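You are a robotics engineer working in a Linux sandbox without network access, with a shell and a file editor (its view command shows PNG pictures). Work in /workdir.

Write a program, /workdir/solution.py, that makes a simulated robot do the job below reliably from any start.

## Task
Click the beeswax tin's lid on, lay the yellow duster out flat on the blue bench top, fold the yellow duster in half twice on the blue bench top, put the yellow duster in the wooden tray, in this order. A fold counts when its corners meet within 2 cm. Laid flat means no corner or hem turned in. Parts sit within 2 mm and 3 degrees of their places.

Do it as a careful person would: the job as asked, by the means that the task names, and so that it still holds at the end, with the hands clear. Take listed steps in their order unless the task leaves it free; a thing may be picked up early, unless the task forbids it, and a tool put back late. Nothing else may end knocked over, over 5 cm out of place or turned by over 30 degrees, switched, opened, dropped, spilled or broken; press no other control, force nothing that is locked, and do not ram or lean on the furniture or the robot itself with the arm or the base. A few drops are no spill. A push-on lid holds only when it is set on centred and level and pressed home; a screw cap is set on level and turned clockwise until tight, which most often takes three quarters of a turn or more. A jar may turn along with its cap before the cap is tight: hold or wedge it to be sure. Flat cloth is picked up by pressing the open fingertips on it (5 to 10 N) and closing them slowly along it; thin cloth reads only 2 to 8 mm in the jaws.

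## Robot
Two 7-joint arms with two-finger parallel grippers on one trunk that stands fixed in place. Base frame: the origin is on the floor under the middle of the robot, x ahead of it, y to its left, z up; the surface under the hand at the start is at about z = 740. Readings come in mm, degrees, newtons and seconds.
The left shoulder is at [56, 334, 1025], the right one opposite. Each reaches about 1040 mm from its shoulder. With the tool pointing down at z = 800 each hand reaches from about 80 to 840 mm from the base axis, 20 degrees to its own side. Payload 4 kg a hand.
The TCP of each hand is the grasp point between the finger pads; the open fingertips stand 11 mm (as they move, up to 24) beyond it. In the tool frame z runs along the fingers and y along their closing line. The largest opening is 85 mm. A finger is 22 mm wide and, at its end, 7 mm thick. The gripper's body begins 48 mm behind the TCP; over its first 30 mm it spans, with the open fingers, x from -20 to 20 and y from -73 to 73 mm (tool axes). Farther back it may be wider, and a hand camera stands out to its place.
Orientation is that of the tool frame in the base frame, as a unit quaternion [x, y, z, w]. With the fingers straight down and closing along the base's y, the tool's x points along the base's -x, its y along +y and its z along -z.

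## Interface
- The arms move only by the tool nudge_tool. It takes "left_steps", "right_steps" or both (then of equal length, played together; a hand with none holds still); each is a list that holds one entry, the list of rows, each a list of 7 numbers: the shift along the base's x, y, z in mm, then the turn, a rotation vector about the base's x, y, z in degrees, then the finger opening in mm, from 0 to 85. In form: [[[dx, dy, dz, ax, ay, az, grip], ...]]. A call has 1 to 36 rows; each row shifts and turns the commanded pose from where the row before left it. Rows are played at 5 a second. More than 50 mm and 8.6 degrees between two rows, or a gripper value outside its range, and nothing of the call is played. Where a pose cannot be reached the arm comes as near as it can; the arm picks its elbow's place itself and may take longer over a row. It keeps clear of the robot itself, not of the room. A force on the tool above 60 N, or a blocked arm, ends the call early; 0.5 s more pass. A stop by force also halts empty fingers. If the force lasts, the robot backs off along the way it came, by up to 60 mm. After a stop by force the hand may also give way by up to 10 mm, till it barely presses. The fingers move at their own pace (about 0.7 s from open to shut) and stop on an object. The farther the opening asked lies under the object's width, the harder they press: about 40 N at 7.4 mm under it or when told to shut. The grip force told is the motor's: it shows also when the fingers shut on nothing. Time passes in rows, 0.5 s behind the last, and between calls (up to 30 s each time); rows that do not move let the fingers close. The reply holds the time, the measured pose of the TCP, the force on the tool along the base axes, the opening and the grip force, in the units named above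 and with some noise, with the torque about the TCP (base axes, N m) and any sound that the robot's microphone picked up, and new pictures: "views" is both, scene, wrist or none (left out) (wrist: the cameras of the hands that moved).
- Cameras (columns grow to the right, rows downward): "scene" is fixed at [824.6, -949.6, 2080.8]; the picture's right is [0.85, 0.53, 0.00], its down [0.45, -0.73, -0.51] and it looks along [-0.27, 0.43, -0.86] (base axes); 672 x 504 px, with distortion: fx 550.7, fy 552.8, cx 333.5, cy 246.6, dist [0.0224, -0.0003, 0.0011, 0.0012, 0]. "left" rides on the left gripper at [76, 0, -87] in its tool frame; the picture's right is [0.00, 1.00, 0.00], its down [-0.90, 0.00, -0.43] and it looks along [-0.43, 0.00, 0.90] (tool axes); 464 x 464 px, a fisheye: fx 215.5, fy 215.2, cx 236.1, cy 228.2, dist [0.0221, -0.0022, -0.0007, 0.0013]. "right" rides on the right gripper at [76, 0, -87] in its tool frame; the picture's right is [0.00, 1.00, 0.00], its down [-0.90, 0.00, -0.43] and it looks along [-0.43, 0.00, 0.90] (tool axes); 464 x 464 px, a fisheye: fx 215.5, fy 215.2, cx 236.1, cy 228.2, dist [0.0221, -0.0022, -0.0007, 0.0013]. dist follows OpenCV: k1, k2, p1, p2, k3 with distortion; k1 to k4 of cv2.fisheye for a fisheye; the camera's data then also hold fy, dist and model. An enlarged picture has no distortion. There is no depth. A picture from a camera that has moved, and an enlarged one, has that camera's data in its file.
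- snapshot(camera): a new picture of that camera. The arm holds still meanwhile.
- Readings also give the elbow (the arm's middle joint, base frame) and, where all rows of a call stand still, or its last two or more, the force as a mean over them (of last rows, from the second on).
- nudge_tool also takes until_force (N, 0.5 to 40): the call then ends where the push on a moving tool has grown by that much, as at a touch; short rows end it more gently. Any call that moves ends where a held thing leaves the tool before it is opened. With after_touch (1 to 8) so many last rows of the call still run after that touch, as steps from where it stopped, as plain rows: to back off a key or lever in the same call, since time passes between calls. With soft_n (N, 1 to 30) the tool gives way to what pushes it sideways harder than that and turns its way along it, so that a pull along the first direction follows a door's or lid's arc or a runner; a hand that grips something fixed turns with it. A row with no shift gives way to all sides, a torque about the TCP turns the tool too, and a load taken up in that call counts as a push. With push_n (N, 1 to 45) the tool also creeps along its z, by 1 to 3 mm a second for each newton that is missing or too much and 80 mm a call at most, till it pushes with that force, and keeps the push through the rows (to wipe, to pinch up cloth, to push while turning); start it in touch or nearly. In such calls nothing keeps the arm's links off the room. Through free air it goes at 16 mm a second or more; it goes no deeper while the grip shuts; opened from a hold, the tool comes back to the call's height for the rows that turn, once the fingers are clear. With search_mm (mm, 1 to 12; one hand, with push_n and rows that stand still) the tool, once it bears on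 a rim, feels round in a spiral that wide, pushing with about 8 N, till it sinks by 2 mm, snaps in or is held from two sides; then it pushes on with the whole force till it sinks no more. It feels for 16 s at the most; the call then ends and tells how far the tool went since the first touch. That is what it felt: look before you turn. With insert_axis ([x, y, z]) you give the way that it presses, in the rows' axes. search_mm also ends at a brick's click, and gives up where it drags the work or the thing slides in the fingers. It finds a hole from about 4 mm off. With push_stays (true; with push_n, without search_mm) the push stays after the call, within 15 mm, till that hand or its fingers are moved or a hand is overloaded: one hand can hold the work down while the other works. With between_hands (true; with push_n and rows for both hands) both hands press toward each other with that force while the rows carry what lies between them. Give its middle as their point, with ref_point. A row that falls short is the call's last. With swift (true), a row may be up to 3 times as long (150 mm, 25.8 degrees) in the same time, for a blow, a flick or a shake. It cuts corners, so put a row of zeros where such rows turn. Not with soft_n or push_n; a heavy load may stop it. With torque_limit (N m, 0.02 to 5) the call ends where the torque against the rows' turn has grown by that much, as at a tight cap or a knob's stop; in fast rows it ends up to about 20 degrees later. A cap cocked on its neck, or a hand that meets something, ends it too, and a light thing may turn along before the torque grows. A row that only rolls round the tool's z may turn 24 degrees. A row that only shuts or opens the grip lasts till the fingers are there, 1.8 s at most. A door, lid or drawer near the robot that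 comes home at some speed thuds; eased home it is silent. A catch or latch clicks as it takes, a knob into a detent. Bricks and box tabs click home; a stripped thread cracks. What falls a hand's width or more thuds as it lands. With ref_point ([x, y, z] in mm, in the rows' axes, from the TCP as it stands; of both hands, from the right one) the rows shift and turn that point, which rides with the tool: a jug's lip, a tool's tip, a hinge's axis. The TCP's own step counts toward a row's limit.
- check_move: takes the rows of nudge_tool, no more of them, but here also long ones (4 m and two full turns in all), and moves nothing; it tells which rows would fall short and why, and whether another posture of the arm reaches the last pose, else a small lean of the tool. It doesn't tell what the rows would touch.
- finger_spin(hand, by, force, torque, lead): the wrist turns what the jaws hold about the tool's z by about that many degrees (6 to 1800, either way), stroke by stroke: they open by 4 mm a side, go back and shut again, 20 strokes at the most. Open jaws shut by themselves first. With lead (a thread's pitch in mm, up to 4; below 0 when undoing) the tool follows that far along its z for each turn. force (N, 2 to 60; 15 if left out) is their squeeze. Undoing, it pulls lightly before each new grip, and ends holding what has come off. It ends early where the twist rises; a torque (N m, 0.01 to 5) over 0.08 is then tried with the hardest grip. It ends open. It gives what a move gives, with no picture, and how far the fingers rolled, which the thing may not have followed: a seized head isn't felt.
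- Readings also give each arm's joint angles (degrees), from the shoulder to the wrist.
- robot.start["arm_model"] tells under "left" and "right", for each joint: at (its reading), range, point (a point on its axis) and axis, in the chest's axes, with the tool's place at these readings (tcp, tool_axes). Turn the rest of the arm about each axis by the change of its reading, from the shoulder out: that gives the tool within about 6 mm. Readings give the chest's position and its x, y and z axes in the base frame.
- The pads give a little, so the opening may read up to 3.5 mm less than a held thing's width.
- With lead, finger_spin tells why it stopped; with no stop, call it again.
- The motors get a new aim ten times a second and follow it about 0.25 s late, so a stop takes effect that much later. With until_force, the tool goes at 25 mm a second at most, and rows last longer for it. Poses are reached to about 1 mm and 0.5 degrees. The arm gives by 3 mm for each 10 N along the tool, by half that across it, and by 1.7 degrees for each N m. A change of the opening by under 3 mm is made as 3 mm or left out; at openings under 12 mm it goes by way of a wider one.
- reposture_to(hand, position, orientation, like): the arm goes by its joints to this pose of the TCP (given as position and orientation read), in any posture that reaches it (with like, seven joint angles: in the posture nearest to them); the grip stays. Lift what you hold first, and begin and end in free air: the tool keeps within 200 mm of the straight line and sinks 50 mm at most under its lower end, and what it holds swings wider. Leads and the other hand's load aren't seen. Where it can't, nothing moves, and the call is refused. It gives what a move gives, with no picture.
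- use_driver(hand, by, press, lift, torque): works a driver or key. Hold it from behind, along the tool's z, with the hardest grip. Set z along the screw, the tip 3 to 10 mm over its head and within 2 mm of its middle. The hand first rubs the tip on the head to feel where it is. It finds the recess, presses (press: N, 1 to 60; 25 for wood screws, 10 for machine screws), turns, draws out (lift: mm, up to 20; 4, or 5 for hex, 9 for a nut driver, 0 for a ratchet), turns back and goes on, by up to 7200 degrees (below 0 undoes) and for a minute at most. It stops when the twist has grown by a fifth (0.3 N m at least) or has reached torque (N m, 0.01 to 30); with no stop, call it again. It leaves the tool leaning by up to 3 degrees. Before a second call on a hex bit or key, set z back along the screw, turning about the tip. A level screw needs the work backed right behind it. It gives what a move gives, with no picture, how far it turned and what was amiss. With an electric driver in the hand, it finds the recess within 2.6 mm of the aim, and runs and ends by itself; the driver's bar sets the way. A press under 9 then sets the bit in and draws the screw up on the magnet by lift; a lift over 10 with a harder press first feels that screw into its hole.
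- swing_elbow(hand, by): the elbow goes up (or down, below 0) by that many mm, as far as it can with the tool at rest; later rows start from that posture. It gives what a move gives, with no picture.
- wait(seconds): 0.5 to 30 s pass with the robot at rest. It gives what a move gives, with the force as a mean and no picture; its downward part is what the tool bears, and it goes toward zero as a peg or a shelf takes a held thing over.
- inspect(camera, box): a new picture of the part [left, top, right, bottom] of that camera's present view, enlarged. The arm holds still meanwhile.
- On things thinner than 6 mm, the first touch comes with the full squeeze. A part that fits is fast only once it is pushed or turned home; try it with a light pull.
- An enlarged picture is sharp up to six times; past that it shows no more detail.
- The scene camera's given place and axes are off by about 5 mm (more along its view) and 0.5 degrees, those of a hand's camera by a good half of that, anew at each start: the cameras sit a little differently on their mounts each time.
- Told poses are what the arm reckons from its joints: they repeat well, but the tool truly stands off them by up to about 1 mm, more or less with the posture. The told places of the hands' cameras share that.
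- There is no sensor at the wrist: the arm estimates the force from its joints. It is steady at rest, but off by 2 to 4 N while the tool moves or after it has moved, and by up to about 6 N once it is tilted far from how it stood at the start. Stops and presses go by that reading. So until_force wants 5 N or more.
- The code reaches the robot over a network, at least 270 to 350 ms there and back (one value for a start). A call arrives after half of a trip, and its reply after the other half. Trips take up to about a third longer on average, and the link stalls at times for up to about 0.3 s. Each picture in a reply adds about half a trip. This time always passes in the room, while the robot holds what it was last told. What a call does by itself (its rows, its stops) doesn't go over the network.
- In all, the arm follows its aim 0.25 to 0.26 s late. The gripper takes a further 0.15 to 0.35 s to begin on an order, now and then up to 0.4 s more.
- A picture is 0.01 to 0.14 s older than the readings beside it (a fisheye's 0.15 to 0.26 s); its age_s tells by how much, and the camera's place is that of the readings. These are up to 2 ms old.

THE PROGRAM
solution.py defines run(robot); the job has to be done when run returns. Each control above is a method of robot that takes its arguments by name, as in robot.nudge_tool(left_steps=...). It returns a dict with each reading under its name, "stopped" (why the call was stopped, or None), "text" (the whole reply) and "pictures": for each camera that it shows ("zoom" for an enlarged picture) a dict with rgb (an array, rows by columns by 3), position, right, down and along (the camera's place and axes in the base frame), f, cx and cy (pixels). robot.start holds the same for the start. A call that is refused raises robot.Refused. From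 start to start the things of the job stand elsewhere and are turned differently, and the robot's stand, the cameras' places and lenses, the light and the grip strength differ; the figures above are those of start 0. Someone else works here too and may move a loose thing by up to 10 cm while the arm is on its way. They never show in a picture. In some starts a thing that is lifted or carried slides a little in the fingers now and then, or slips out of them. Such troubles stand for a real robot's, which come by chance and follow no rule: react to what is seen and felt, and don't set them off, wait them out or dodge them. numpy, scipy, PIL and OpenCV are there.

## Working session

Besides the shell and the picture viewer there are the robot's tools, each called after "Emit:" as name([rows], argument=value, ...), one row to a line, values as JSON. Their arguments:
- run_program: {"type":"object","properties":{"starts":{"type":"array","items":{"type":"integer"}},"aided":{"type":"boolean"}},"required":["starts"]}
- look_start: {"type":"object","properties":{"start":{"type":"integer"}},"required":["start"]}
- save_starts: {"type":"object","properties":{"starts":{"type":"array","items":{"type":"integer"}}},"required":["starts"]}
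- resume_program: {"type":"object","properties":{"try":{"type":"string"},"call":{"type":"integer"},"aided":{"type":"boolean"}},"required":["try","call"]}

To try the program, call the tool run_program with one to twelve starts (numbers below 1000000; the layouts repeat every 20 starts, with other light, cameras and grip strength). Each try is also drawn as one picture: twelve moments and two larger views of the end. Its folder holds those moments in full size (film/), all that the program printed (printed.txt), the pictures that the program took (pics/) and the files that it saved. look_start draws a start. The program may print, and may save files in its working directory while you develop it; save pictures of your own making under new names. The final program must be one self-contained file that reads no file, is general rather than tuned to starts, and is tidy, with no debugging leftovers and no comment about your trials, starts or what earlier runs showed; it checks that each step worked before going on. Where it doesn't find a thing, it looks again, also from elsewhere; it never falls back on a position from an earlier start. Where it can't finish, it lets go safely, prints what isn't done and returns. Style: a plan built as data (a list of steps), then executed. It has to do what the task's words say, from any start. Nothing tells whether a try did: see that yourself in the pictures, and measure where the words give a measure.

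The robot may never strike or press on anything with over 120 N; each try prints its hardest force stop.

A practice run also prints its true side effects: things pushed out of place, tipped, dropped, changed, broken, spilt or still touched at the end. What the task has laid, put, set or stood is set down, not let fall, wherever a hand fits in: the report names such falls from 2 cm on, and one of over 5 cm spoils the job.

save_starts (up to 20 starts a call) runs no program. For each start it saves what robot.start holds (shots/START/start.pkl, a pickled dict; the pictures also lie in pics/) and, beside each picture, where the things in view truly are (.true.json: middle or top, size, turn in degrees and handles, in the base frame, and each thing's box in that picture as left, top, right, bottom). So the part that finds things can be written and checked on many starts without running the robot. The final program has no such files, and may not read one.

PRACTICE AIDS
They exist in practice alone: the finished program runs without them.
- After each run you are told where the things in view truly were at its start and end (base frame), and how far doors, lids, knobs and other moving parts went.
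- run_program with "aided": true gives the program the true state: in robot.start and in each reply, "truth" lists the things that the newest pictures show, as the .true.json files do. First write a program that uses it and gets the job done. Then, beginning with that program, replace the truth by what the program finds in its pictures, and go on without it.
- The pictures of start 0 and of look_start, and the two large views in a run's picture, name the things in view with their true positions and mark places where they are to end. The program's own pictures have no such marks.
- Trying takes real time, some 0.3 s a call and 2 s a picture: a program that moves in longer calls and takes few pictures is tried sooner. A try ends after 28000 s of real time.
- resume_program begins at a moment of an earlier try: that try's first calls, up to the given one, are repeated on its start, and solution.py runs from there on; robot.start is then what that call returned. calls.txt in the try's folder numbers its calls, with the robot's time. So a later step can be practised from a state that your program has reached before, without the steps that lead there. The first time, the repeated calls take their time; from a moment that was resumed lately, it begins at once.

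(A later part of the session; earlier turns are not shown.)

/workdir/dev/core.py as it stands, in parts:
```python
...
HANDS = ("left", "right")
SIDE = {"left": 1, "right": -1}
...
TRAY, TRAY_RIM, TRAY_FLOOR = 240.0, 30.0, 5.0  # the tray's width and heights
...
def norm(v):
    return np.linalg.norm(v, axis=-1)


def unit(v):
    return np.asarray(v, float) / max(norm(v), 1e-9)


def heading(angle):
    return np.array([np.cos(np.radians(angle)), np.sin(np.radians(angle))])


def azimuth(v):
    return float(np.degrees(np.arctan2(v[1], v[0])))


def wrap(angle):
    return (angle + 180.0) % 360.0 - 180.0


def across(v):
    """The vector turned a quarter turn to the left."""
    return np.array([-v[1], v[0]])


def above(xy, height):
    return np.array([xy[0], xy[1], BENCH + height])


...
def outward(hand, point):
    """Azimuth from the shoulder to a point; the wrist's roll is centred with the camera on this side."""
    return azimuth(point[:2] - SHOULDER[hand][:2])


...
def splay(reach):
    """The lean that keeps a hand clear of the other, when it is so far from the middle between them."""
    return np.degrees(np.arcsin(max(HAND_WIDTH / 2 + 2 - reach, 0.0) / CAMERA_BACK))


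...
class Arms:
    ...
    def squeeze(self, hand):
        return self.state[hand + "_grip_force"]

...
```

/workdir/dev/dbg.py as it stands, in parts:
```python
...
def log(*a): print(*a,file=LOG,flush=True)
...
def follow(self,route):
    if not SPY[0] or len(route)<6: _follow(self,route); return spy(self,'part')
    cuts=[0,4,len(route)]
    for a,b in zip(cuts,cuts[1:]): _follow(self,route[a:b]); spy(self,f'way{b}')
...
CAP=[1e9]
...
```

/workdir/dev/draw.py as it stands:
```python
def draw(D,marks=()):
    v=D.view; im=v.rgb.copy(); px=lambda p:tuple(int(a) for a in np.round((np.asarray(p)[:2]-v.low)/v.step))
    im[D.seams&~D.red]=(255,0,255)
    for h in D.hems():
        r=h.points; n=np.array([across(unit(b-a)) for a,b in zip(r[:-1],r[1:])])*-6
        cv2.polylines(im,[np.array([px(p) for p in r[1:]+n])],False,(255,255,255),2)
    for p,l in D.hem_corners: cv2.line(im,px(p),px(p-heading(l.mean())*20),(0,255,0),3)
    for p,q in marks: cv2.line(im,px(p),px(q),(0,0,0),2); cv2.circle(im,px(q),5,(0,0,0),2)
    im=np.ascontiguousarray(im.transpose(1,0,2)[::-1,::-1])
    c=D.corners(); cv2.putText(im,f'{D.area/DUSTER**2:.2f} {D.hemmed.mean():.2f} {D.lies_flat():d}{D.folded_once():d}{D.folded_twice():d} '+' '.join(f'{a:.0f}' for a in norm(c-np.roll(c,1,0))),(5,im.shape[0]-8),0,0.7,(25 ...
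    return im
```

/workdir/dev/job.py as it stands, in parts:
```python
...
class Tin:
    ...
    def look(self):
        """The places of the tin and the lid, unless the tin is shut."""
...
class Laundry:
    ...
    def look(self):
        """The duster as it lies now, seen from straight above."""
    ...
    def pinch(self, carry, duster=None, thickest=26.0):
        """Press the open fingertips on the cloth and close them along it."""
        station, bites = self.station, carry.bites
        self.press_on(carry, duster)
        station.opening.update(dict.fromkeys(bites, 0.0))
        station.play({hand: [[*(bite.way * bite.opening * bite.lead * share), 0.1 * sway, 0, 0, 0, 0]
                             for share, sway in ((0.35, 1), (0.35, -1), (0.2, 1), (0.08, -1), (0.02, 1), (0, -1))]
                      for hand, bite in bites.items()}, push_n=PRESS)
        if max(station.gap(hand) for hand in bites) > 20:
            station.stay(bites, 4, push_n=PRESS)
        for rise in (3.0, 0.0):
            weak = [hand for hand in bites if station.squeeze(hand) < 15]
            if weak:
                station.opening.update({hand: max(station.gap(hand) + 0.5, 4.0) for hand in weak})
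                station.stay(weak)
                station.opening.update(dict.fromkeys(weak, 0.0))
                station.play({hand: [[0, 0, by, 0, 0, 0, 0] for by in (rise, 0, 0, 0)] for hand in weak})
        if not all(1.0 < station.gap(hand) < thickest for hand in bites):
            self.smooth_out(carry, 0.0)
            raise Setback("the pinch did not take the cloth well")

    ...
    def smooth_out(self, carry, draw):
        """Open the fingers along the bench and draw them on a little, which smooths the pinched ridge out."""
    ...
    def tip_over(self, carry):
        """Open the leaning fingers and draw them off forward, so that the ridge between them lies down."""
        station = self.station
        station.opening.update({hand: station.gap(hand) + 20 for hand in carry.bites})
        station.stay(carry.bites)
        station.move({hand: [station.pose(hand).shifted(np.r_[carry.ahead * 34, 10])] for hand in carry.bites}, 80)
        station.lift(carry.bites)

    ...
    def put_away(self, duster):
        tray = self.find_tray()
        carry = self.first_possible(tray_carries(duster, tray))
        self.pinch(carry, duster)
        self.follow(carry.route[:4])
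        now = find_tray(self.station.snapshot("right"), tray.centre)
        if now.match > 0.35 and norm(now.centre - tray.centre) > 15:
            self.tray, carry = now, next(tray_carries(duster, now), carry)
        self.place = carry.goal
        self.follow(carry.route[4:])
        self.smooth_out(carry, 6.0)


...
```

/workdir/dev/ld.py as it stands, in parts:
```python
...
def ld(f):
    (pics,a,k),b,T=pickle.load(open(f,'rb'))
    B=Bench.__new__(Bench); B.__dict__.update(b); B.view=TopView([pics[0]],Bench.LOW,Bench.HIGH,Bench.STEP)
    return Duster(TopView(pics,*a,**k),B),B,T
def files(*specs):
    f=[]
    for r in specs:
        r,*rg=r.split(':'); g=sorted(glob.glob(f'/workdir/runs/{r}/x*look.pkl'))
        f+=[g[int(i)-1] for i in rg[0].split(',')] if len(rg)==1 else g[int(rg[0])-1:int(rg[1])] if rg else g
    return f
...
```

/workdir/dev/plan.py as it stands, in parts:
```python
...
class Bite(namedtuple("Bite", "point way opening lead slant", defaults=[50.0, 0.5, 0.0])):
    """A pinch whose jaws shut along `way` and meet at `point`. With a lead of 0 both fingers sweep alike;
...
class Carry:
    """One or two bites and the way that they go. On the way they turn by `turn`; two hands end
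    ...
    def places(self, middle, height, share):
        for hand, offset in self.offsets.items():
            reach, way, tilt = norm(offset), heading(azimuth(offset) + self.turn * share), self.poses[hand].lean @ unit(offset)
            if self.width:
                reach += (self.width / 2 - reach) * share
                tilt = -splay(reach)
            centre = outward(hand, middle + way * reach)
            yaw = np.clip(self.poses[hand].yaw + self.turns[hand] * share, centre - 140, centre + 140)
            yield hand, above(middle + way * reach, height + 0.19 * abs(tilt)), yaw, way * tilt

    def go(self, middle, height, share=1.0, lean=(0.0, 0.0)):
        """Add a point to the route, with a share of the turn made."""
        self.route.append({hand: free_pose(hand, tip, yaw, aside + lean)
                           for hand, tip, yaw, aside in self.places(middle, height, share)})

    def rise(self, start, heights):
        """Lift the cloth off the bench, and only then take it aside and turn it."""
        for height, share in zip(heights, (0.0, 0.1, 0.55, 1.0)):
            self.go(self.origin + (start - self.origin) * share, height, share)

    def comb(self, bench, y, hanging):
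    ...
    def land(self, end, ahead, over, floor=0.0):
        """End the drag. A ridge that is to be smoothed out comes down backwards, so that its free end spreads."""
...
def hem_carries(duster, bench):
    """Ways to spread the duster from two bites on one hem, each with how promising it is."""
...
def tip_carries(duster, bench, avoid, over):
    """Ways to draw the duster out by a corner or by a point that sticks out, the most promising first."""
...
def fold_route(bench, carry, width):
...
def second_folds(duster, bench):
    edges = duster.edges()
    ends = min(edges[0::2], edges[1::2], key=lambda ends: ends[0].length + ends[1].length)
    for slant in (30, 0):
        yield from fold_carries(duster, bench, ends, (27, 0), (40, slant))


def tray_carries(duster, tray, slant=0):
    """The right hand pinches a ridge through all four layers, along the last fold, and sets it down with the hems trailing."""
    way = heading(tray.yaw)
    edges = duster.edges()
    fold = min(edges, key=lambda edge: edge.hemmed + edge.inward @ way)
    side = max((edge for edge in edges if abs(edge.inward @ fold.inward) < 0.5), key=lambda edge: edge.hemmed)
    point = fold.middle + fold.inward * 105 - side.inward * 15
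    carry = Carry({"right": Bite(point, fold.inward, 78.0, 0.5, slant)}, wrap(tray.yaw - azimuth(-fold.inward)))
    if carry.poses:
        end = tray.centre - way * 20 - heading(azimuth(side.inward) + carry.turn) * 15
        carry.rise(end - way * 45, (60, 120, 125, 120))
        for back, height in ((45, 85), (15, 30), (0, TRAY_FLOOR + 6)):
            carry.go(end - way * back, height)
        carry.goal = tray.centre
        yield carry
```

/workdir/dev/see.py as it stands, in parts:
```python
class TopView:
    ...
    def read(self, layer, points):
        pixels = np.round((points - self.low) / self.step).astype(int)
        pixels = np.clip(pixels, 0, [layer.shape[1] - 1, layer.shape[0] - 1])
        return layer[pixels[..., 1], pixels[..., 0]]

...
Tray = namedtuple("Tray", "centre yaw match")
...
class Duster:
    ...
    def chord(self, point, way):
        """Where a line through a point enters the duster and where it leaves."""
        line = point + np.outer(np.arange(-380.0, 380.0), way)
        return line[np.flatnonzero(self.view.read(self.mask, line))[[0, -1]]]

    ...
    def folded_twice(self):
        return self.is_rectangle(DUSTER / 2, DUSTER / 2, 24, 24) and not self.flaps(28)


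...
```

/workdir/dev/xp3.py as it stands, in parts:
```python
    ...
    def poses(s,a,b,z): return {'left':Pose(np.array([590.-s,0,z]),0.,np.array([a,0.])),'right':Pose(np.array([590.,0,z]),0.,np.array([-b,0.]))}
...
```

View /workdir/dev/s.png

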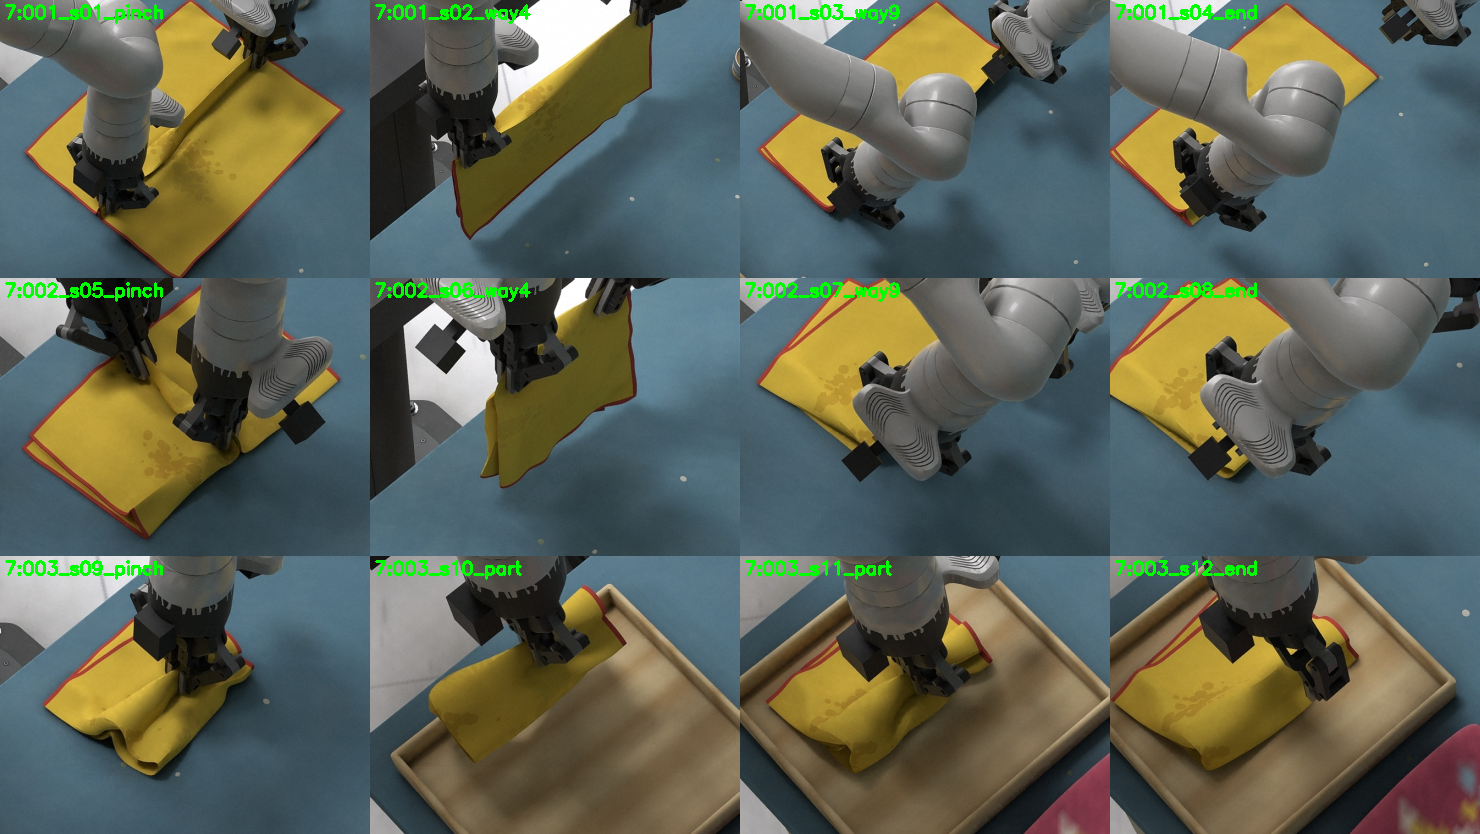

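```bash
cd /workdir/dev
ls ../runs/024_start7 ../runs/024_start7/pics; tail -45 ../runs/024_start7/solution.py; grep -iE 'cloth|DIST' ../runs/024_start7/log.txt | cut -c1-200 | tail -20
```

```text
../runs/024_start7:
calls.txt
film
film.png
log.txt
pics
printed.txt
solution.py
x001_look.pkl
x001_look.png
x002_f2wp.pkl
x002_f2wp.png
x003_f2hang.pkl
x003_f2hang.png
x004_f2down.pkl
x004_f2down.png
x005_look.pkl
x005_look.png
x006_f2end.pkl
x006_f2end.png
x007_Twp.pkl
x007_Twp.png
x008_Tpinch.pkl
x008_Tpinch.png
x009_Thang.pkl
x009_Thang.png
x010_Trim.pkl
x010_Trim.png
x011_Tdown.pkl
x011_Tdown.png
x012_Tend.pkl
x012_Tend.png
x013_Tend.pkl
x013_Tend.png

../runs/024_start7/pics:
163_right.json
163_right.png
165_left.json
165_left.png
166_right.json
166_right.png
167_scene.json
167_scene.png
169_right.json
169_right.png
170_zoom.json
170_zoom.png
171_zoom.json
171_zoom.png
172_zoom.json
172_zoom.png
173_zoom.json
173_zoom.png
179_right.json
179_right.png
180_scene.json
180_scene.png
183_scene.json
183_scene.png
184_zoom.json
184_zoom.png
186_zoom.json
186_zoom.png
190_right.json
190_right.png
191_zoom.json
191_zoom.png
192_zoom.json
192_zoom.png
199_right.json
199_right.png
200_scene.json
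200_scene.png
201_zoom.json
201_zoom.png
204_zoom.json
204_zoom.png
206_zoom.json
206_zoom.png
208_zoom.json
208_zoom.png
213_right.json
213_right.png
214_zoom.json
214_zoom.png
215_zoom.json
215_zoom.png
    log('   can',A.can_move(paths))
    J.follow({h:p[:4] for h,p in paths.items()}); side(J,'f1hang',here(J,HANDS)-UP*60,70); cloth()
    J.follow({h:p[4:] for h,p in paths.items()},150); xtruth(J)
    A.stay(bites,1,26)
    A.move({h:[A.pose(h).shifted(np.r_[35,0,4.]),A.pose(h).shifted(np.r_[40,0,90.])] for h in bites},[80,200])
    J.duster_at=np.array([endx-60,lane]); D=J.look(); note_duster(D); dist(); side(J,'f1end',above(D.centre,0),50); return D
def strip(D):
    C,H=sides(D); L=norm(np.roll(C,-1,0)-C); k=int(np.argmax(H+L/100))
    S,T=C[k],C[(k+1)%4]; u=unit(T-S); n=across(u); o=(S+T)/2
    near=D.outline[abs((D.outline-o)@u)<15]; d=(near-o)@n
    return o+n*d.min(),u,n,np.ptp(d)
def gfold2(J,D,opening=80.,bias=0.,lane=0.,endx=560.):
    A=J.arms; o,u,n,wide=strip(D); log('   strip',o,u,n,wide); h='right'
    opts=[]
    for w in (u,-u):
        b=Bite(o+n*wide/2-w*bias,w,opening,0.); turn=wrap(-azimuth(w)); P=pinch_pose(h,b,turn); opts.append((abs(turn),b,P,turn))
    _,b,P,turn=min(opts,key=lambda o:o[0]); gpinch(J,{h:b},{h:P},'f2',7,20); m=b.point; x0=J.bench.front
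    path=[free_pose(h,above(p,z),P.yaw+turn*s) for p,s,z in ((m,0,100),(m,0,180),((x0-40,lane),1,180),((x0-40,lane),1,50),((x0+20,lane),1,45),((endx-20,lane),1,28),((endx,lane),1,12))]
    log('   can',A.can_move({h:path}))
    J.follow({h:path[:3]}); side(J,'f2hang',here(J,[h])-UP*60,45); cloth()
    J.follow({h:path[3:]},150); side(J,'f2down',here(J,[h]),45); cloth()
    A.stay([h],1,34)
    A.move({h:[A.pose(h).shifted(np.r_[45,0,8.]),A.pose(h).shifted(np.r_[50,0,90.])]},[80,200])
    J.duster_at=np.array([endx-50,lane]); D=J.look(); note_duster(D); dist(); side(J,'f2end',above(D.centre,0),35); return D
def gtray(J,D,way,opening=70.,lip=-6):
    A=J.arms; h='right'; C,H=sides(D); log('   sides',H*10)
    k=int(np.argmax([(C[k]+C[(k+1)%4])@way for k in range(4)])); S=(C[k]+C[(k+1)%4])/2; w=across(unit(C[(k+1)%4]-C[k]))
    near=D.outline[abs((D.outline-S)@across(w))<15]; d=(near-S)@w; S=S+w*d.min(); long=np.ptp(d)
    b=Bite(S+w*(lip+opening),w,opening); t=TRUTH['duster tray']; c0=np.array(t['top'][:2]); tw=heading(t['yaw'])
    turn=wrap(azimuth(-tw)-azimuth(w)); P=pinch_pose(h,b,turn); P=P.shifted(UP*4); free=long-lip-opening; log('   long',long,'free',free)
    gpinch(J,{h:b},{h:P},'T',7,20); side(J,'Tpinch',here(J,[h]),35)
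    rim=c0-tw*120; end=c0+tw*(free-long/2)+across(tw)*((S-D.centre)@across(w))
    route=[(b.point,0,40),(b.point+w*30,0,free+50),(rim-tw*45,1,free+50),(rim-tw*45,1,free+14),(rim+tw*20,1,free+8),(rim+tw*60,1,65),(end-tw*20,1,45),(end,1,16)]
    path=[free_pose(h,above(p,z),P.yaw+turn*s) for p,s,z in route]; log('   can',A.can_move({h:path}))
    J.follow({h:path[:4]}); side(J,'Thang',here(J,[h])-UP*60,45); cloth()
    J.follow({h:path[4:6]},120); side(J,'Trim',here(J,[h])-UP*30,45); cloth()
    J.follow({h:path[6:]},120); side(J,'Tdown',above(c0,10),50); cloth()
    A.stay([h],1,36)
    A.move({h:[A.pose(h).shifted(np.r_[tw*40,10.]),A.pose(h).shifted(np.r_[tw*40,90.])]},[80,200])
    A.opening[h]=85.; A.move({h:[look_pose(h,c0,300)]}); p=xsnap(A,h); xzoom(A,h,p,above(c0,10),85,'Tend'); side(J,'Tend',above(c0,10),50); cloth(); dist()
def run(robot):
    J=resumed(robot); A=J.arms; xtruth(J)
    D=J.look(); note_duster(D)
    D=gfold2(J,D)
    gtray(J,D,heading(0))
   cloth [[459, -167, 742], [471, -170, 741], [476, 166, 741], [465, 161, 750]] 759.0 0.51
   cloth [[459, -167, 742], [471, -170, 741], [476, 166, 741], [465, 161, 750]] 759.0 0.51
   cloth [[458, -128, 742], [470, -131, 741], [477, 133, 741], [466, 128, 750]] 782.0 0.4
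   cloth [[287, 83, 785], [287, 65, 776], [292, 68, 773], [316, 70, 780]] 947.0 0.06
   cloth [[431, 89, 746], [426, 70, 746], [425, 69, 745], [427, 75, 746]] 788.0 0.23
   cloth [[431, 89, 746], [426, 70, 746], [425, 69, 745], [427, 75, 746]] 768.0 0.27
   DIST ['10:20', '20:21', '21:2', '30:15', '31:5', '32:6']
   cloth [[429, 91, 745], [423, 73, 746], [422, 71, 745], [425, 78, 746]] 775.0 0.22
   cloth [[575, -274, 748], [550, -287, 742], [557, -306, 741], [561, -315, 742]] 890.0 0.1
   cloth [[577, -305, 751], [556, -316, 743], [560, -316, 741], [561, -325, 741]] 837.0 0.19
   cloth [[584, -377, 750], [560, -368, 752], [565, -367, 751], [568, -367, 750]] 789.0 0.22
   cloth [[584, -379, 749], [560, -368, 752], [565, -367, 751], [568, -367, 750]] 777.0 0.25
   DIST ['10:27', '20:23', '21:5', '30:20', '31:8', '32:3']
```

View /workdir/runs/024_start7/film.png

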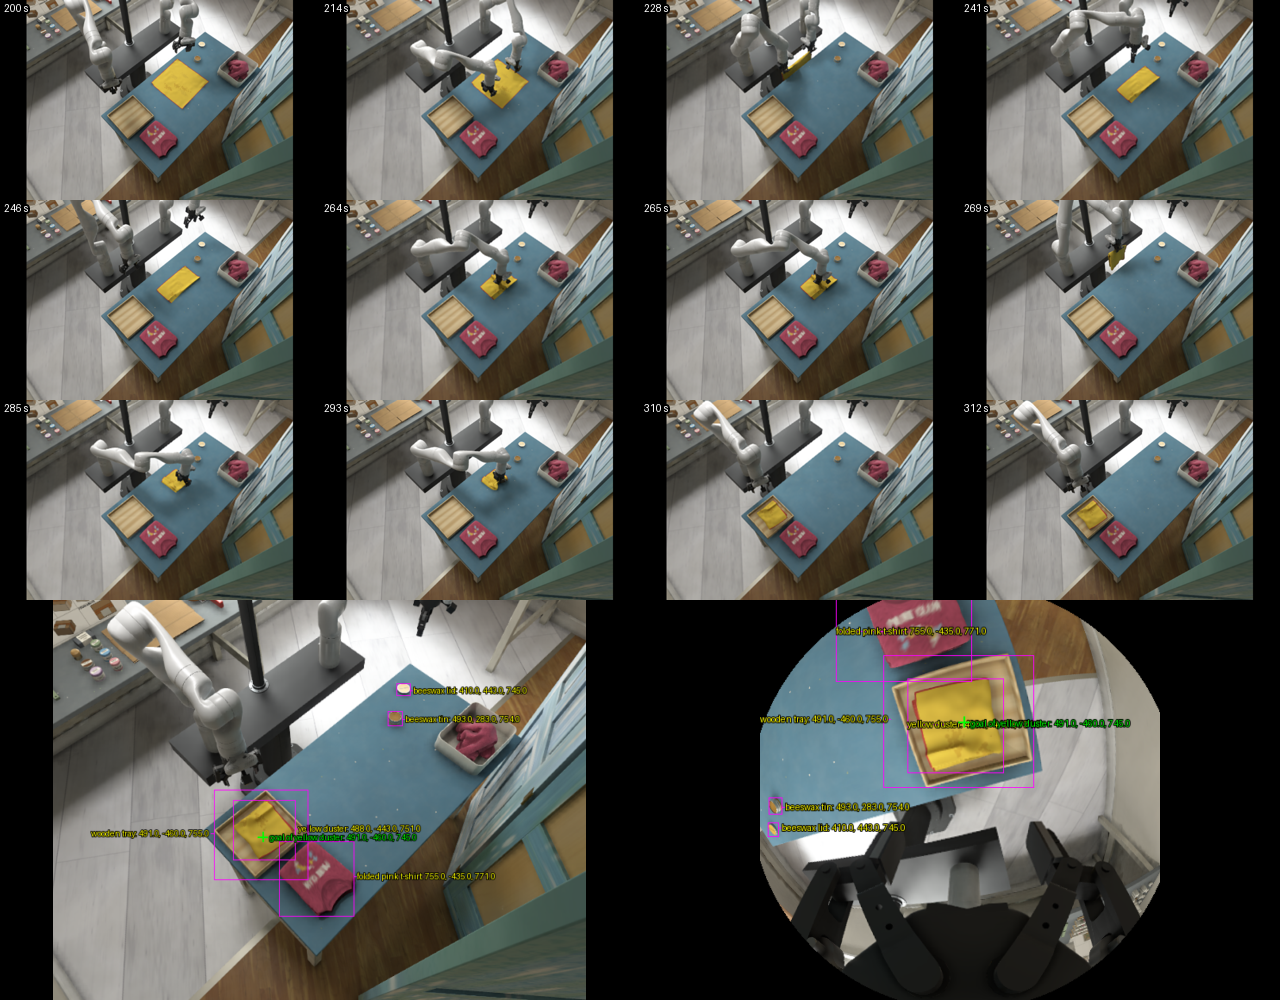

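```bash
cd /workdir/dev; python3 - <<'E'
import cv2,glob,numpy as np
fs=[f'../runs/024_start7/{n}.png' for n in 'x003_f2hang x004_f2down x006_f2end x008_Tpinch x009_Thang x011_Tdown x012_Tend x013_Tend'.split()]
o=np.zeros((2*360,4*380,3),np.uint8)
for i,f in enumerate(fs):
    im=cv2.imread(f); k=min(380/im.shape[1],360/im.shape[0]); im=cv2.resize(im,None,fx=k,fy=k)[:360,:380]; cv2.putText(im,f.split('/')[-1],(2,14),0,.5,(0,255,0),2)
    o[i//4*360:i//4*360+im.shape[0],i%4*380:i%4*380+im.shape[1]]=im
cv2.imwrite('s.png',o)
E
grep -n "def gpinch" -A14 ../runs/024_start7/solution.py; grep -E 'gpinch' ../runs/024_start7/log.txt | cut -c1-260
```

```text
892:def gpinch(J,bites,poses,tag,f=10,step=6,snap=True):
893-    A=J.arms
894-    A.opening.update({h:b.opening for h,b in bites.items()})
895-    far=max(norm(A.pose(h).tip-p.tip) for h,p in poses.items())>120
896-    paths={h:[p.shifted(UP*90),p.shifted(UP*14)][not far:] for h,p in poses.items()}
897-    paths.update({h:[parked(h)]*(1+far) for h in HANDS if h not in bites})
898-    A.move(paths,300 if far else 200,16)
899-    t0={h:np.array(A.state[h+'_ft_torque']) for h in bites}; l0=[A.pose(h).lean-poses[h].lean for h in bites]
900-    A.move({h:[p] for h,p in poses.items()},60); l1=[A.pose(h).lean-poses[h].lean for h in bites]
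901-    A.stay(bites,5,push_n=f)
902-    for (h,b),a0,a1 in zip(bites.items(),l0,l1):
903-        t=np.array(A.state[h+'_ft_torque'])-t0[h]; r=np.array([-t[1],t[0]])*1000/f
904-        log(f'   {h} load offset {r@b.way:.0f} tilt {a0@b.way:.2f} {a1@b.way:.2f} {(A.pose(h).lean-poses[h].lean)@b.way:.2f} pos err',A.pose(h).tip[:2]-poses[h].tip[:2])
905-    before=corners(); rows={}
906-    for h,b in bites.items():
[gpinch] t=255.0 #11 real=1537 l:[399.4, 480.9, 1052.6] F[1.0, -0.9, -0.3] g85.2/0.0 r:[543.2, 0.0, 778.7] F[-0.7, 0.5, -1.1] g80.1/0.0 [-14   9  12  95  -2  76   2] [ 21  56 -27  73  27  57 -53]
[gpinch] t=256.3 #12 real=1539 l:[399.5, 480.8, 1052.7] F[1.0, -0.8, -0.3] g85.2/0.1 r:[543.1, -0.6, 765.0] F[-0.4, 0.8, 0.1] g80.1/0.1 [-14   9  12  95  -2  76   2] [ 21  57 -26  74  28  54 -54]
[gpinch] t=258.1 #13 real=1544 l:[399.4, 480.8, 1052.8] F[1.3, -0.9, -0.2] g85.2/0.0 r:[544.0, -0.2, 754.3] F[-2.0, -0.3, 5.7] g80.7/1.4 [-14   9  12  95  -2  76   2] [ 21  58 -26  75  28  53 -54]
[gpinch] t=263.8 #14 real=1574 l:[399.3, 480.8, 1052.8] F[0.7, -0.6, -0.3] g85.2/0.1 r:[545.4, -0.8, 766.0] F[-1.1, -2.1, 6.6] g4.5/20.6 [-14   9  12  95  -2  76   2] [ 21  57 -26  74  27  54 -53]
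[gpinch] t=284.9 #29 real=1677 l:[399.5, 479.3, 1052.8] F[0.3, -1.5, 0.3] g85.2/0.1 r:[570.4, 8.1, 783.0] F[-1.5, -0.3, -0.8] g70.5/0.1 [-14   9  12  96  -2  76   3] [ 10  70 -61  65  59  74  25]
[gpinch] t=286.1 #30 real=1679 l:[399.6, 479.3, 1052.8] F[0.5, -1.5, 0.3] g85.2/0.0 r:[571.0, 6.7, 769.5] F[-1.9, -0.2, -0.9] g70.5/0.1 [-14   9  12  96  -2  76   3] [ 10  71 -60  67  60  72  24]
[gpinch] t=288.0 #31 real=1684 l:[399.4, 479.3, 1052.9] F[0.3, -1.6, 0.5] g85.2/0.0 r:[570.9, 6.4, 758.0] F[-1.6, -0.3, 7.3] g71.7/2.4 [-14   9  12  96  -2  76   3] [ 10  72 -60  66  60  71  25]
[gpinch] t=290.6 #32 real=1703 l:[399.4, 479.3, 1052.9] F[0.5, -1.5, 0.1] g85.2/0.0 r:[536.6, 7.4, 761.6] F[-2.1, 0.3, 8.7] g40.8/1.6 [-14   9  12  96  -2  76   3] [ 10  69 -59  75  60  68  19]
[gpinch] t=292.4 #33 real=1715 l:[399.5, 479.3, 1052.9] F[0.3, -1.7, 0.2] g85.2/0.0 r:[537.0, 6.6, 767.0] F[0.0, -0.6, 5.4] g9.3/20.9 [-14   9  12  96  -2  76   3] [  9  68 -59  74  59  68  19]
```

View /workdir/dev/s.png

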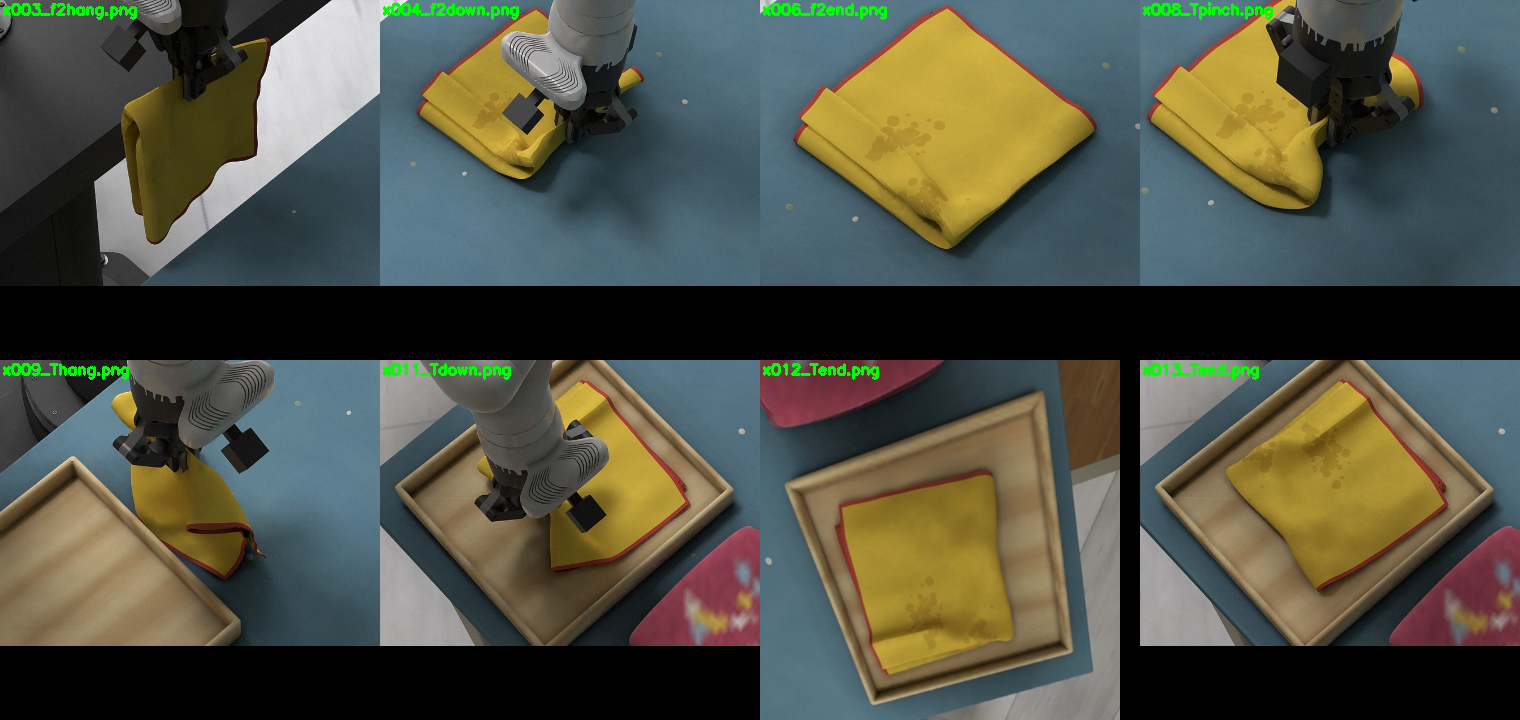

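```bash
cd /workdir/dev; python3 - <<'E'
p=open('plan.py').read()
p=p.replace('''            reach, way, tilt = norm(offset), heading(azimuth(offset) + self.turn * share), self.poses[hand].lean @ unit(offset)
            if self.width:
                reach += (self.width / 2 - reach) * share
                tilt = -splay(reach)
            centre = outward(hand, middle + way * reach)
            yaw = np.clip(self.poses[hand].yaw + self.turns[hand] * share, centre - 140, centre + 140)
            yield hand, above(middle + way * reach, height + 0.19 * abs(tilt)), yaw, way * tilt
''','''            first, reach, way = self.poses[hand], norm(offset), heading(azimuth(offset) + self.turn * share)
            lean = norm(first.lean) * heading(azimuth(first.lean) + self.turn * share) * bool(reach or self.bites[hand].slant)
            if self.width:
                reach += (self.width / 2 - reach) * share
                lean = -splay(reach) * way
            centre = outward(hand, middle + way * reach)
            yaw = np.clip(first.yaw + self.turns[hand] * share, centre - 140, centre + 140)
            yield hand, above(middle + way * reach, height + 0.19 * norm(lean)), yaw, lean
''')
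i=p.index('def tray_carries')
p=p[:i]+'''def single_folds(duster, bench, slant):
    edges = duster.edges()
    ends = min(edges[0::2], edges[1::2], key=lambda ends: ends[0].length + ends[1].length)
    way = unit(ends[0].inward - ends[1].inward)
    first, last = duster.chord((ends[0].middle + ends[1].middle) / 2, across(way))
    point = (first + last) / 2
    for hand in sorted(HANDS, key=lambda hand: -SIDE[hand] * point[1]):
        for turn in sorted((wrap(-azimuth(way)), wrap(180 - azimuth(way))), key=abs):
            carry = Carry({hand: Bite(point, way, 78.0, 0.0, slant)}, turn)
            if carry.poses:
                carry = Carry({hand: Bite(point + 10 * unit(carry.poses[hand].lean), way, 78.0, 0.0, slant)}, turn)
            if carry.poses:
                yield fold_route(bench, carry, norm(last - first))


def tray_carries(duster, tray):
    """The right hand ploughs up the last fold, with all four layers in it, and draws the duster in over the tray's rim."""
    fold = min(duster.edges(), key=lambda edge: edge.hemmed + edge.inward[0])
    first, last = duster.chord(fold.middle, fold.inward)
    bite, free = Bite(first + fold.inward * 74, fold.inward, 80.0), norm(last - first) - 74
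    for way in (heading(tray.yaw - 90), heading(tray.yaw)):
        carry = Carry({"right": bite}, wrap(azimuth(way) - azimuth(-fold.inward)))
        if carry.poses:
            rim = tray.centre - way * TRAY / 2
            carry.go(bite.point, 40, 0.0)
            carry.rise(rim - way * 45, (free + 40, free + 60, free + 60, free + 60), bite.point + fold.inward * 30)
            for along, height in ((-45, free + 14), (20, free + 8), (60, 65)):
                carry.go(rim + way * along, height)
            carry.goal = tray.centre
            yield carry.land(tray.centre + way * (free - 72), way, True, TRAY_FLOOR)
'''
p=p.replace('''    def rise(self, start, heights):
        """Lift the cloth off the bench, and only then take it aside and turn it."""
        for height, share in zip(heights, (0.0, 0.1, 0.55, 1.0)):
            self.go(self.origin + (start - self.origin) * share, height, share)
''','''    def rise(self, start, heights, origin=None):
        """Lift the cloth off the bench, and only then take it aside and turn it."""
        origin = self.origin if origin is None else origin
        for height, share in zip(heights, (0.0, 0.1, 0.55, 1.0)):
            self.go(origin + (start - origin) * share, height, share)
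''')
open('plan.py','w').write(p)
j=open('job.py').read()
j=j.replace("station.squeeze(hand) < 15]","station.squeeze(hand) < 10]")
j=j.replace("self.follow(carry.route[:4])","self.follow(carry.route[:5])").replace('''        self.follow(carry.route[4:])
        self.smooth_out(carry, 6.0)''','''        self.follow(carry.route[4:])
        self.tip_over(carry)''')
open('job.py','w').write(j)
E
cat > big.py <<'E'
CAP[0]=900
_mp=make_plan
def make_plan(st):
    p=_mp(st); L=p[2].look.__self__; n=[int(abs(st.robot.start['right_position'][0])*10)]
    def second(D):
        n[0]+=1; v=n[0]%3; log('   VARIANT',['two','one','slant'][v])
        L.fold(D,[second_folds,lambda d,b:single_folds(d,b,0),lambda d,b:single_folds(d,b,30)][v],16.)
    p[2]=p[2]._replace(tries=99)
    p[4]=p[4]._replace(act=second,done=lambda D:D.folded_twice() and st.state['time']>600)
    return p
E
./mk.sh core.py see.py plan.py job.py draw.py dbg.py big.py
cat > t9.py <<'E'
from ld import *
D,b,t=ld('/workdir/runs/041_start7/x002_look.pkl')
for g in (second_folds(D,b),single_folds(D,b,0),single_folds(D,b,30)):
  c=next(g); print(c.bites,c.poses,c.turn)
  for r in c.route[:1]+c.route[-2:]: print('  ',r)
D,b,t=ld('/workdir/runs/041_start7/x003_look.pkl')
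c=next(tray_carries(D,Tray(np.array([491.,-460]),-1,1)))
print(c.poses,c.bites)
for r in c.route: print(r)
for f in files('025_start0:2,5,9','025_start3:1,2,3'):
  D,b,t=ld(f); print(len(list(hem_carries(D,b))), next(filter(None,tip_carries(D,b,[],False))).route[-1])
E
python3 t9.py
```

```text
{'left': Bite(point=array([426., -29.]), way=array([-0.,  1.]), opening=78.0, lead=0.0, slant=30), 'right': Bite(point=array([527., -28.]), way=array([-0.,  1.]), opening=78.0, lead=0.0, slant=0)} {'left': Pose(tip=array([426., -29., 742.]), yaw=0.42691445194449784, lean=array([32.,  0.])), 'right': Pose(tip=array([527., -28., 735.]), yaw=0.42691445194449784, lean=array([0., 0.]))} -90.42691445194453
   {'left': Pose(tip=array([426., -29., 846.]), yaw=np.float64(0.42691445194449784), lean=array([32.,  0.])), 'right': Pose(tip=array([527., -28., 840.]), yaw=np.float64(0.42691445194449784), lean=array([0., 0.]))}
   {'left': Pose(tip=array([500.,  -9., 778.]), yaw=np.float64(-90.0), lean=array([-18., -32.])), 'right': Pose(tip=array([ 500., -111.,  772.]), yaw=np.float64(-90.0), lean=array([-18.,   0.]))}
   {'left': Pose(tip=array([520.,  -9., 760.]), yaw=np.float64(-90.0), lean=array([-22., -32.])), 'right': Pose(tip=array([ 520., -111.,  754.]), yaw=np.float64(-90.0), lean=array([-22.,   0.]))}
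{'right': Bite(point=array([470., -29.]), way=array([-0.,  1.]), opening=78.0, lead=0.0, slant=0)} {'right': Pose(tip=array([470., -29., 735.]), yaw=0.42691445194449784, lean=array([0., 0.]))} 89.57308554805547
   {'right': Pose(tip=array([470., -29., 840.]), yaw=np.float64(0.42691445194449784), lean=array([0., 0.]))}
   {'right': Pose(tip=array([500., -60., 772.]), yaw=np.float64(89.99999999999997), lean=array([-18.,   0.]))}
   {'right': Pose(tip=array([520., -60., 754.]), yaw=np.float64(89.99999999999997), lean=array([-22.,   0.]))}
{'right': Bite(point=array([460., -29.]), way=array([-0.,  1.]), opening=78.0, lead=0.0, slant=30)} {'right': Pose(tip=array([460., -29., 741.]), yaw=0.42691445194449784, lean=array([-30.,  -0.]))} 89.57308554805547
   {'right': Pose(tip=array([460., -29., 846.]), yaw=np.float64(0.42691445194449784), lean=array([-30.,  -0.]))}
   {'right': Pose(tip=array([500., -60., 778.]), yaw=np.float64(89.99999999999997), lean=array([-18., -30.]))}
   {'right': Pose(tip=array([520., -60., 760.]), yaw=np.float64(89.99999999999997), lean=array([-19., -28.]))}
{'right': Pose(tip=array([522., -48., 735.]), yaw=88.39740725257118, lean=array([0., 0.]))} {'right': Bite(point=array([482., -47.]), way=array([-1.,  0.]), opening=80.0, lead=0.5, slant=0.0)}
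{'right': Pose(tip=array([482., -47., 780.]), yaw=np.float64(88.39740725257118), lean=array([0., 0.]))}
{'right': Pose(tip=array([452., -46., 893.]), yaw=np.float64(88.39740725257118), lean=array([0., 0.]))}
{'right': Pose(tip=array([456., -71., 913.]), yaw=np.float64(79.45766652731407), lean=array([0., 0.]))}
{'right': Pose(tip=array([ 475., -183.,  913.]), yaw=np.float64(39.22883326365704), lean=array([0., 0.]))}
{'right': Pose(tip=array([ 494., -295.,  913.]), yaw=np.float64(-0.9999999999999858), lean=array([0., 0.]))}
{'right': Pose(tip=array([ 494., -295.,  867.]), yaw=np.float64(-0.9999999999999858), lean=array([0., 0.]))}
{'right': Pose(tip=array([ 493., -360.,  861.]), yaw=np.float64(-0.9999999999999858), lean=array([0., 0.]))}
{'right': Pose(tip=array([ 492., -400.,  805.]), yaw=np.float64(-0.9999999999999858), lean=array([0., 0.]))}
{'right': Pose(tip=array([ 491., -481.,  777.]), yaw=np.float64(-0.9999999999999858), lean=array([ 0., 18.]))}
{'right': Pose(tip=array([ 490., -501.,  759.]), yaw=np.float64(-0.9999999999999858), lean=array([ 0., 22.]))}
Traceback (most recent call last):
  File "/workdir/dev/t9.py", line 10, in <module>
    for f in files('025_start0:2,5,9','025_start3:1,2,3'):
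             ~~~~~^^^^^^^^^^^^^^^^^^^^^^^^^^^^^^^^^^^^^^^
  File "/workdir/dev/ld.py", line 12, in files
    f+=[g[int(i)-1] for i in rg[0].split(',')] if len(rg)==1 else g[int(rg[0])-1:int(rg[1])] if rg else g
        ~^^^^^^^^^^
IndexError: list index out of range
```

```bash
cd /workdir/dev; cat > t9.py <<'E'
from ld import *
for f in files('025_start0')[:3]+files('025_start3')[:4]:
  D,b,t=ld(f); t0=time.time(); print(len(list(hem_carries(D,b))), next(filter(None,tip_carries(D,b,[],False))).route[-1],time.time()-t0)
E
python3 t9.py
```

```text
0 {'right': Pose(tip=array([600., 120., 744.]), yaw=np.float64(-2.842170943040401e-14), lean=array([ 0., -0.]))} 0.8565061092376709
3 {'right': Pose(tip=array([ 590., -200.,  744.]), yaw=np.float64(7.105427357601002e-14), lean=array([0., 0.]))} 1.2258262634277344
2 {'right': Pose(tip=array([ 590., -200.,  744.]), yaw=np.float64(0.0), lean=array([0., 0.]))} 0.8911375999450684
```

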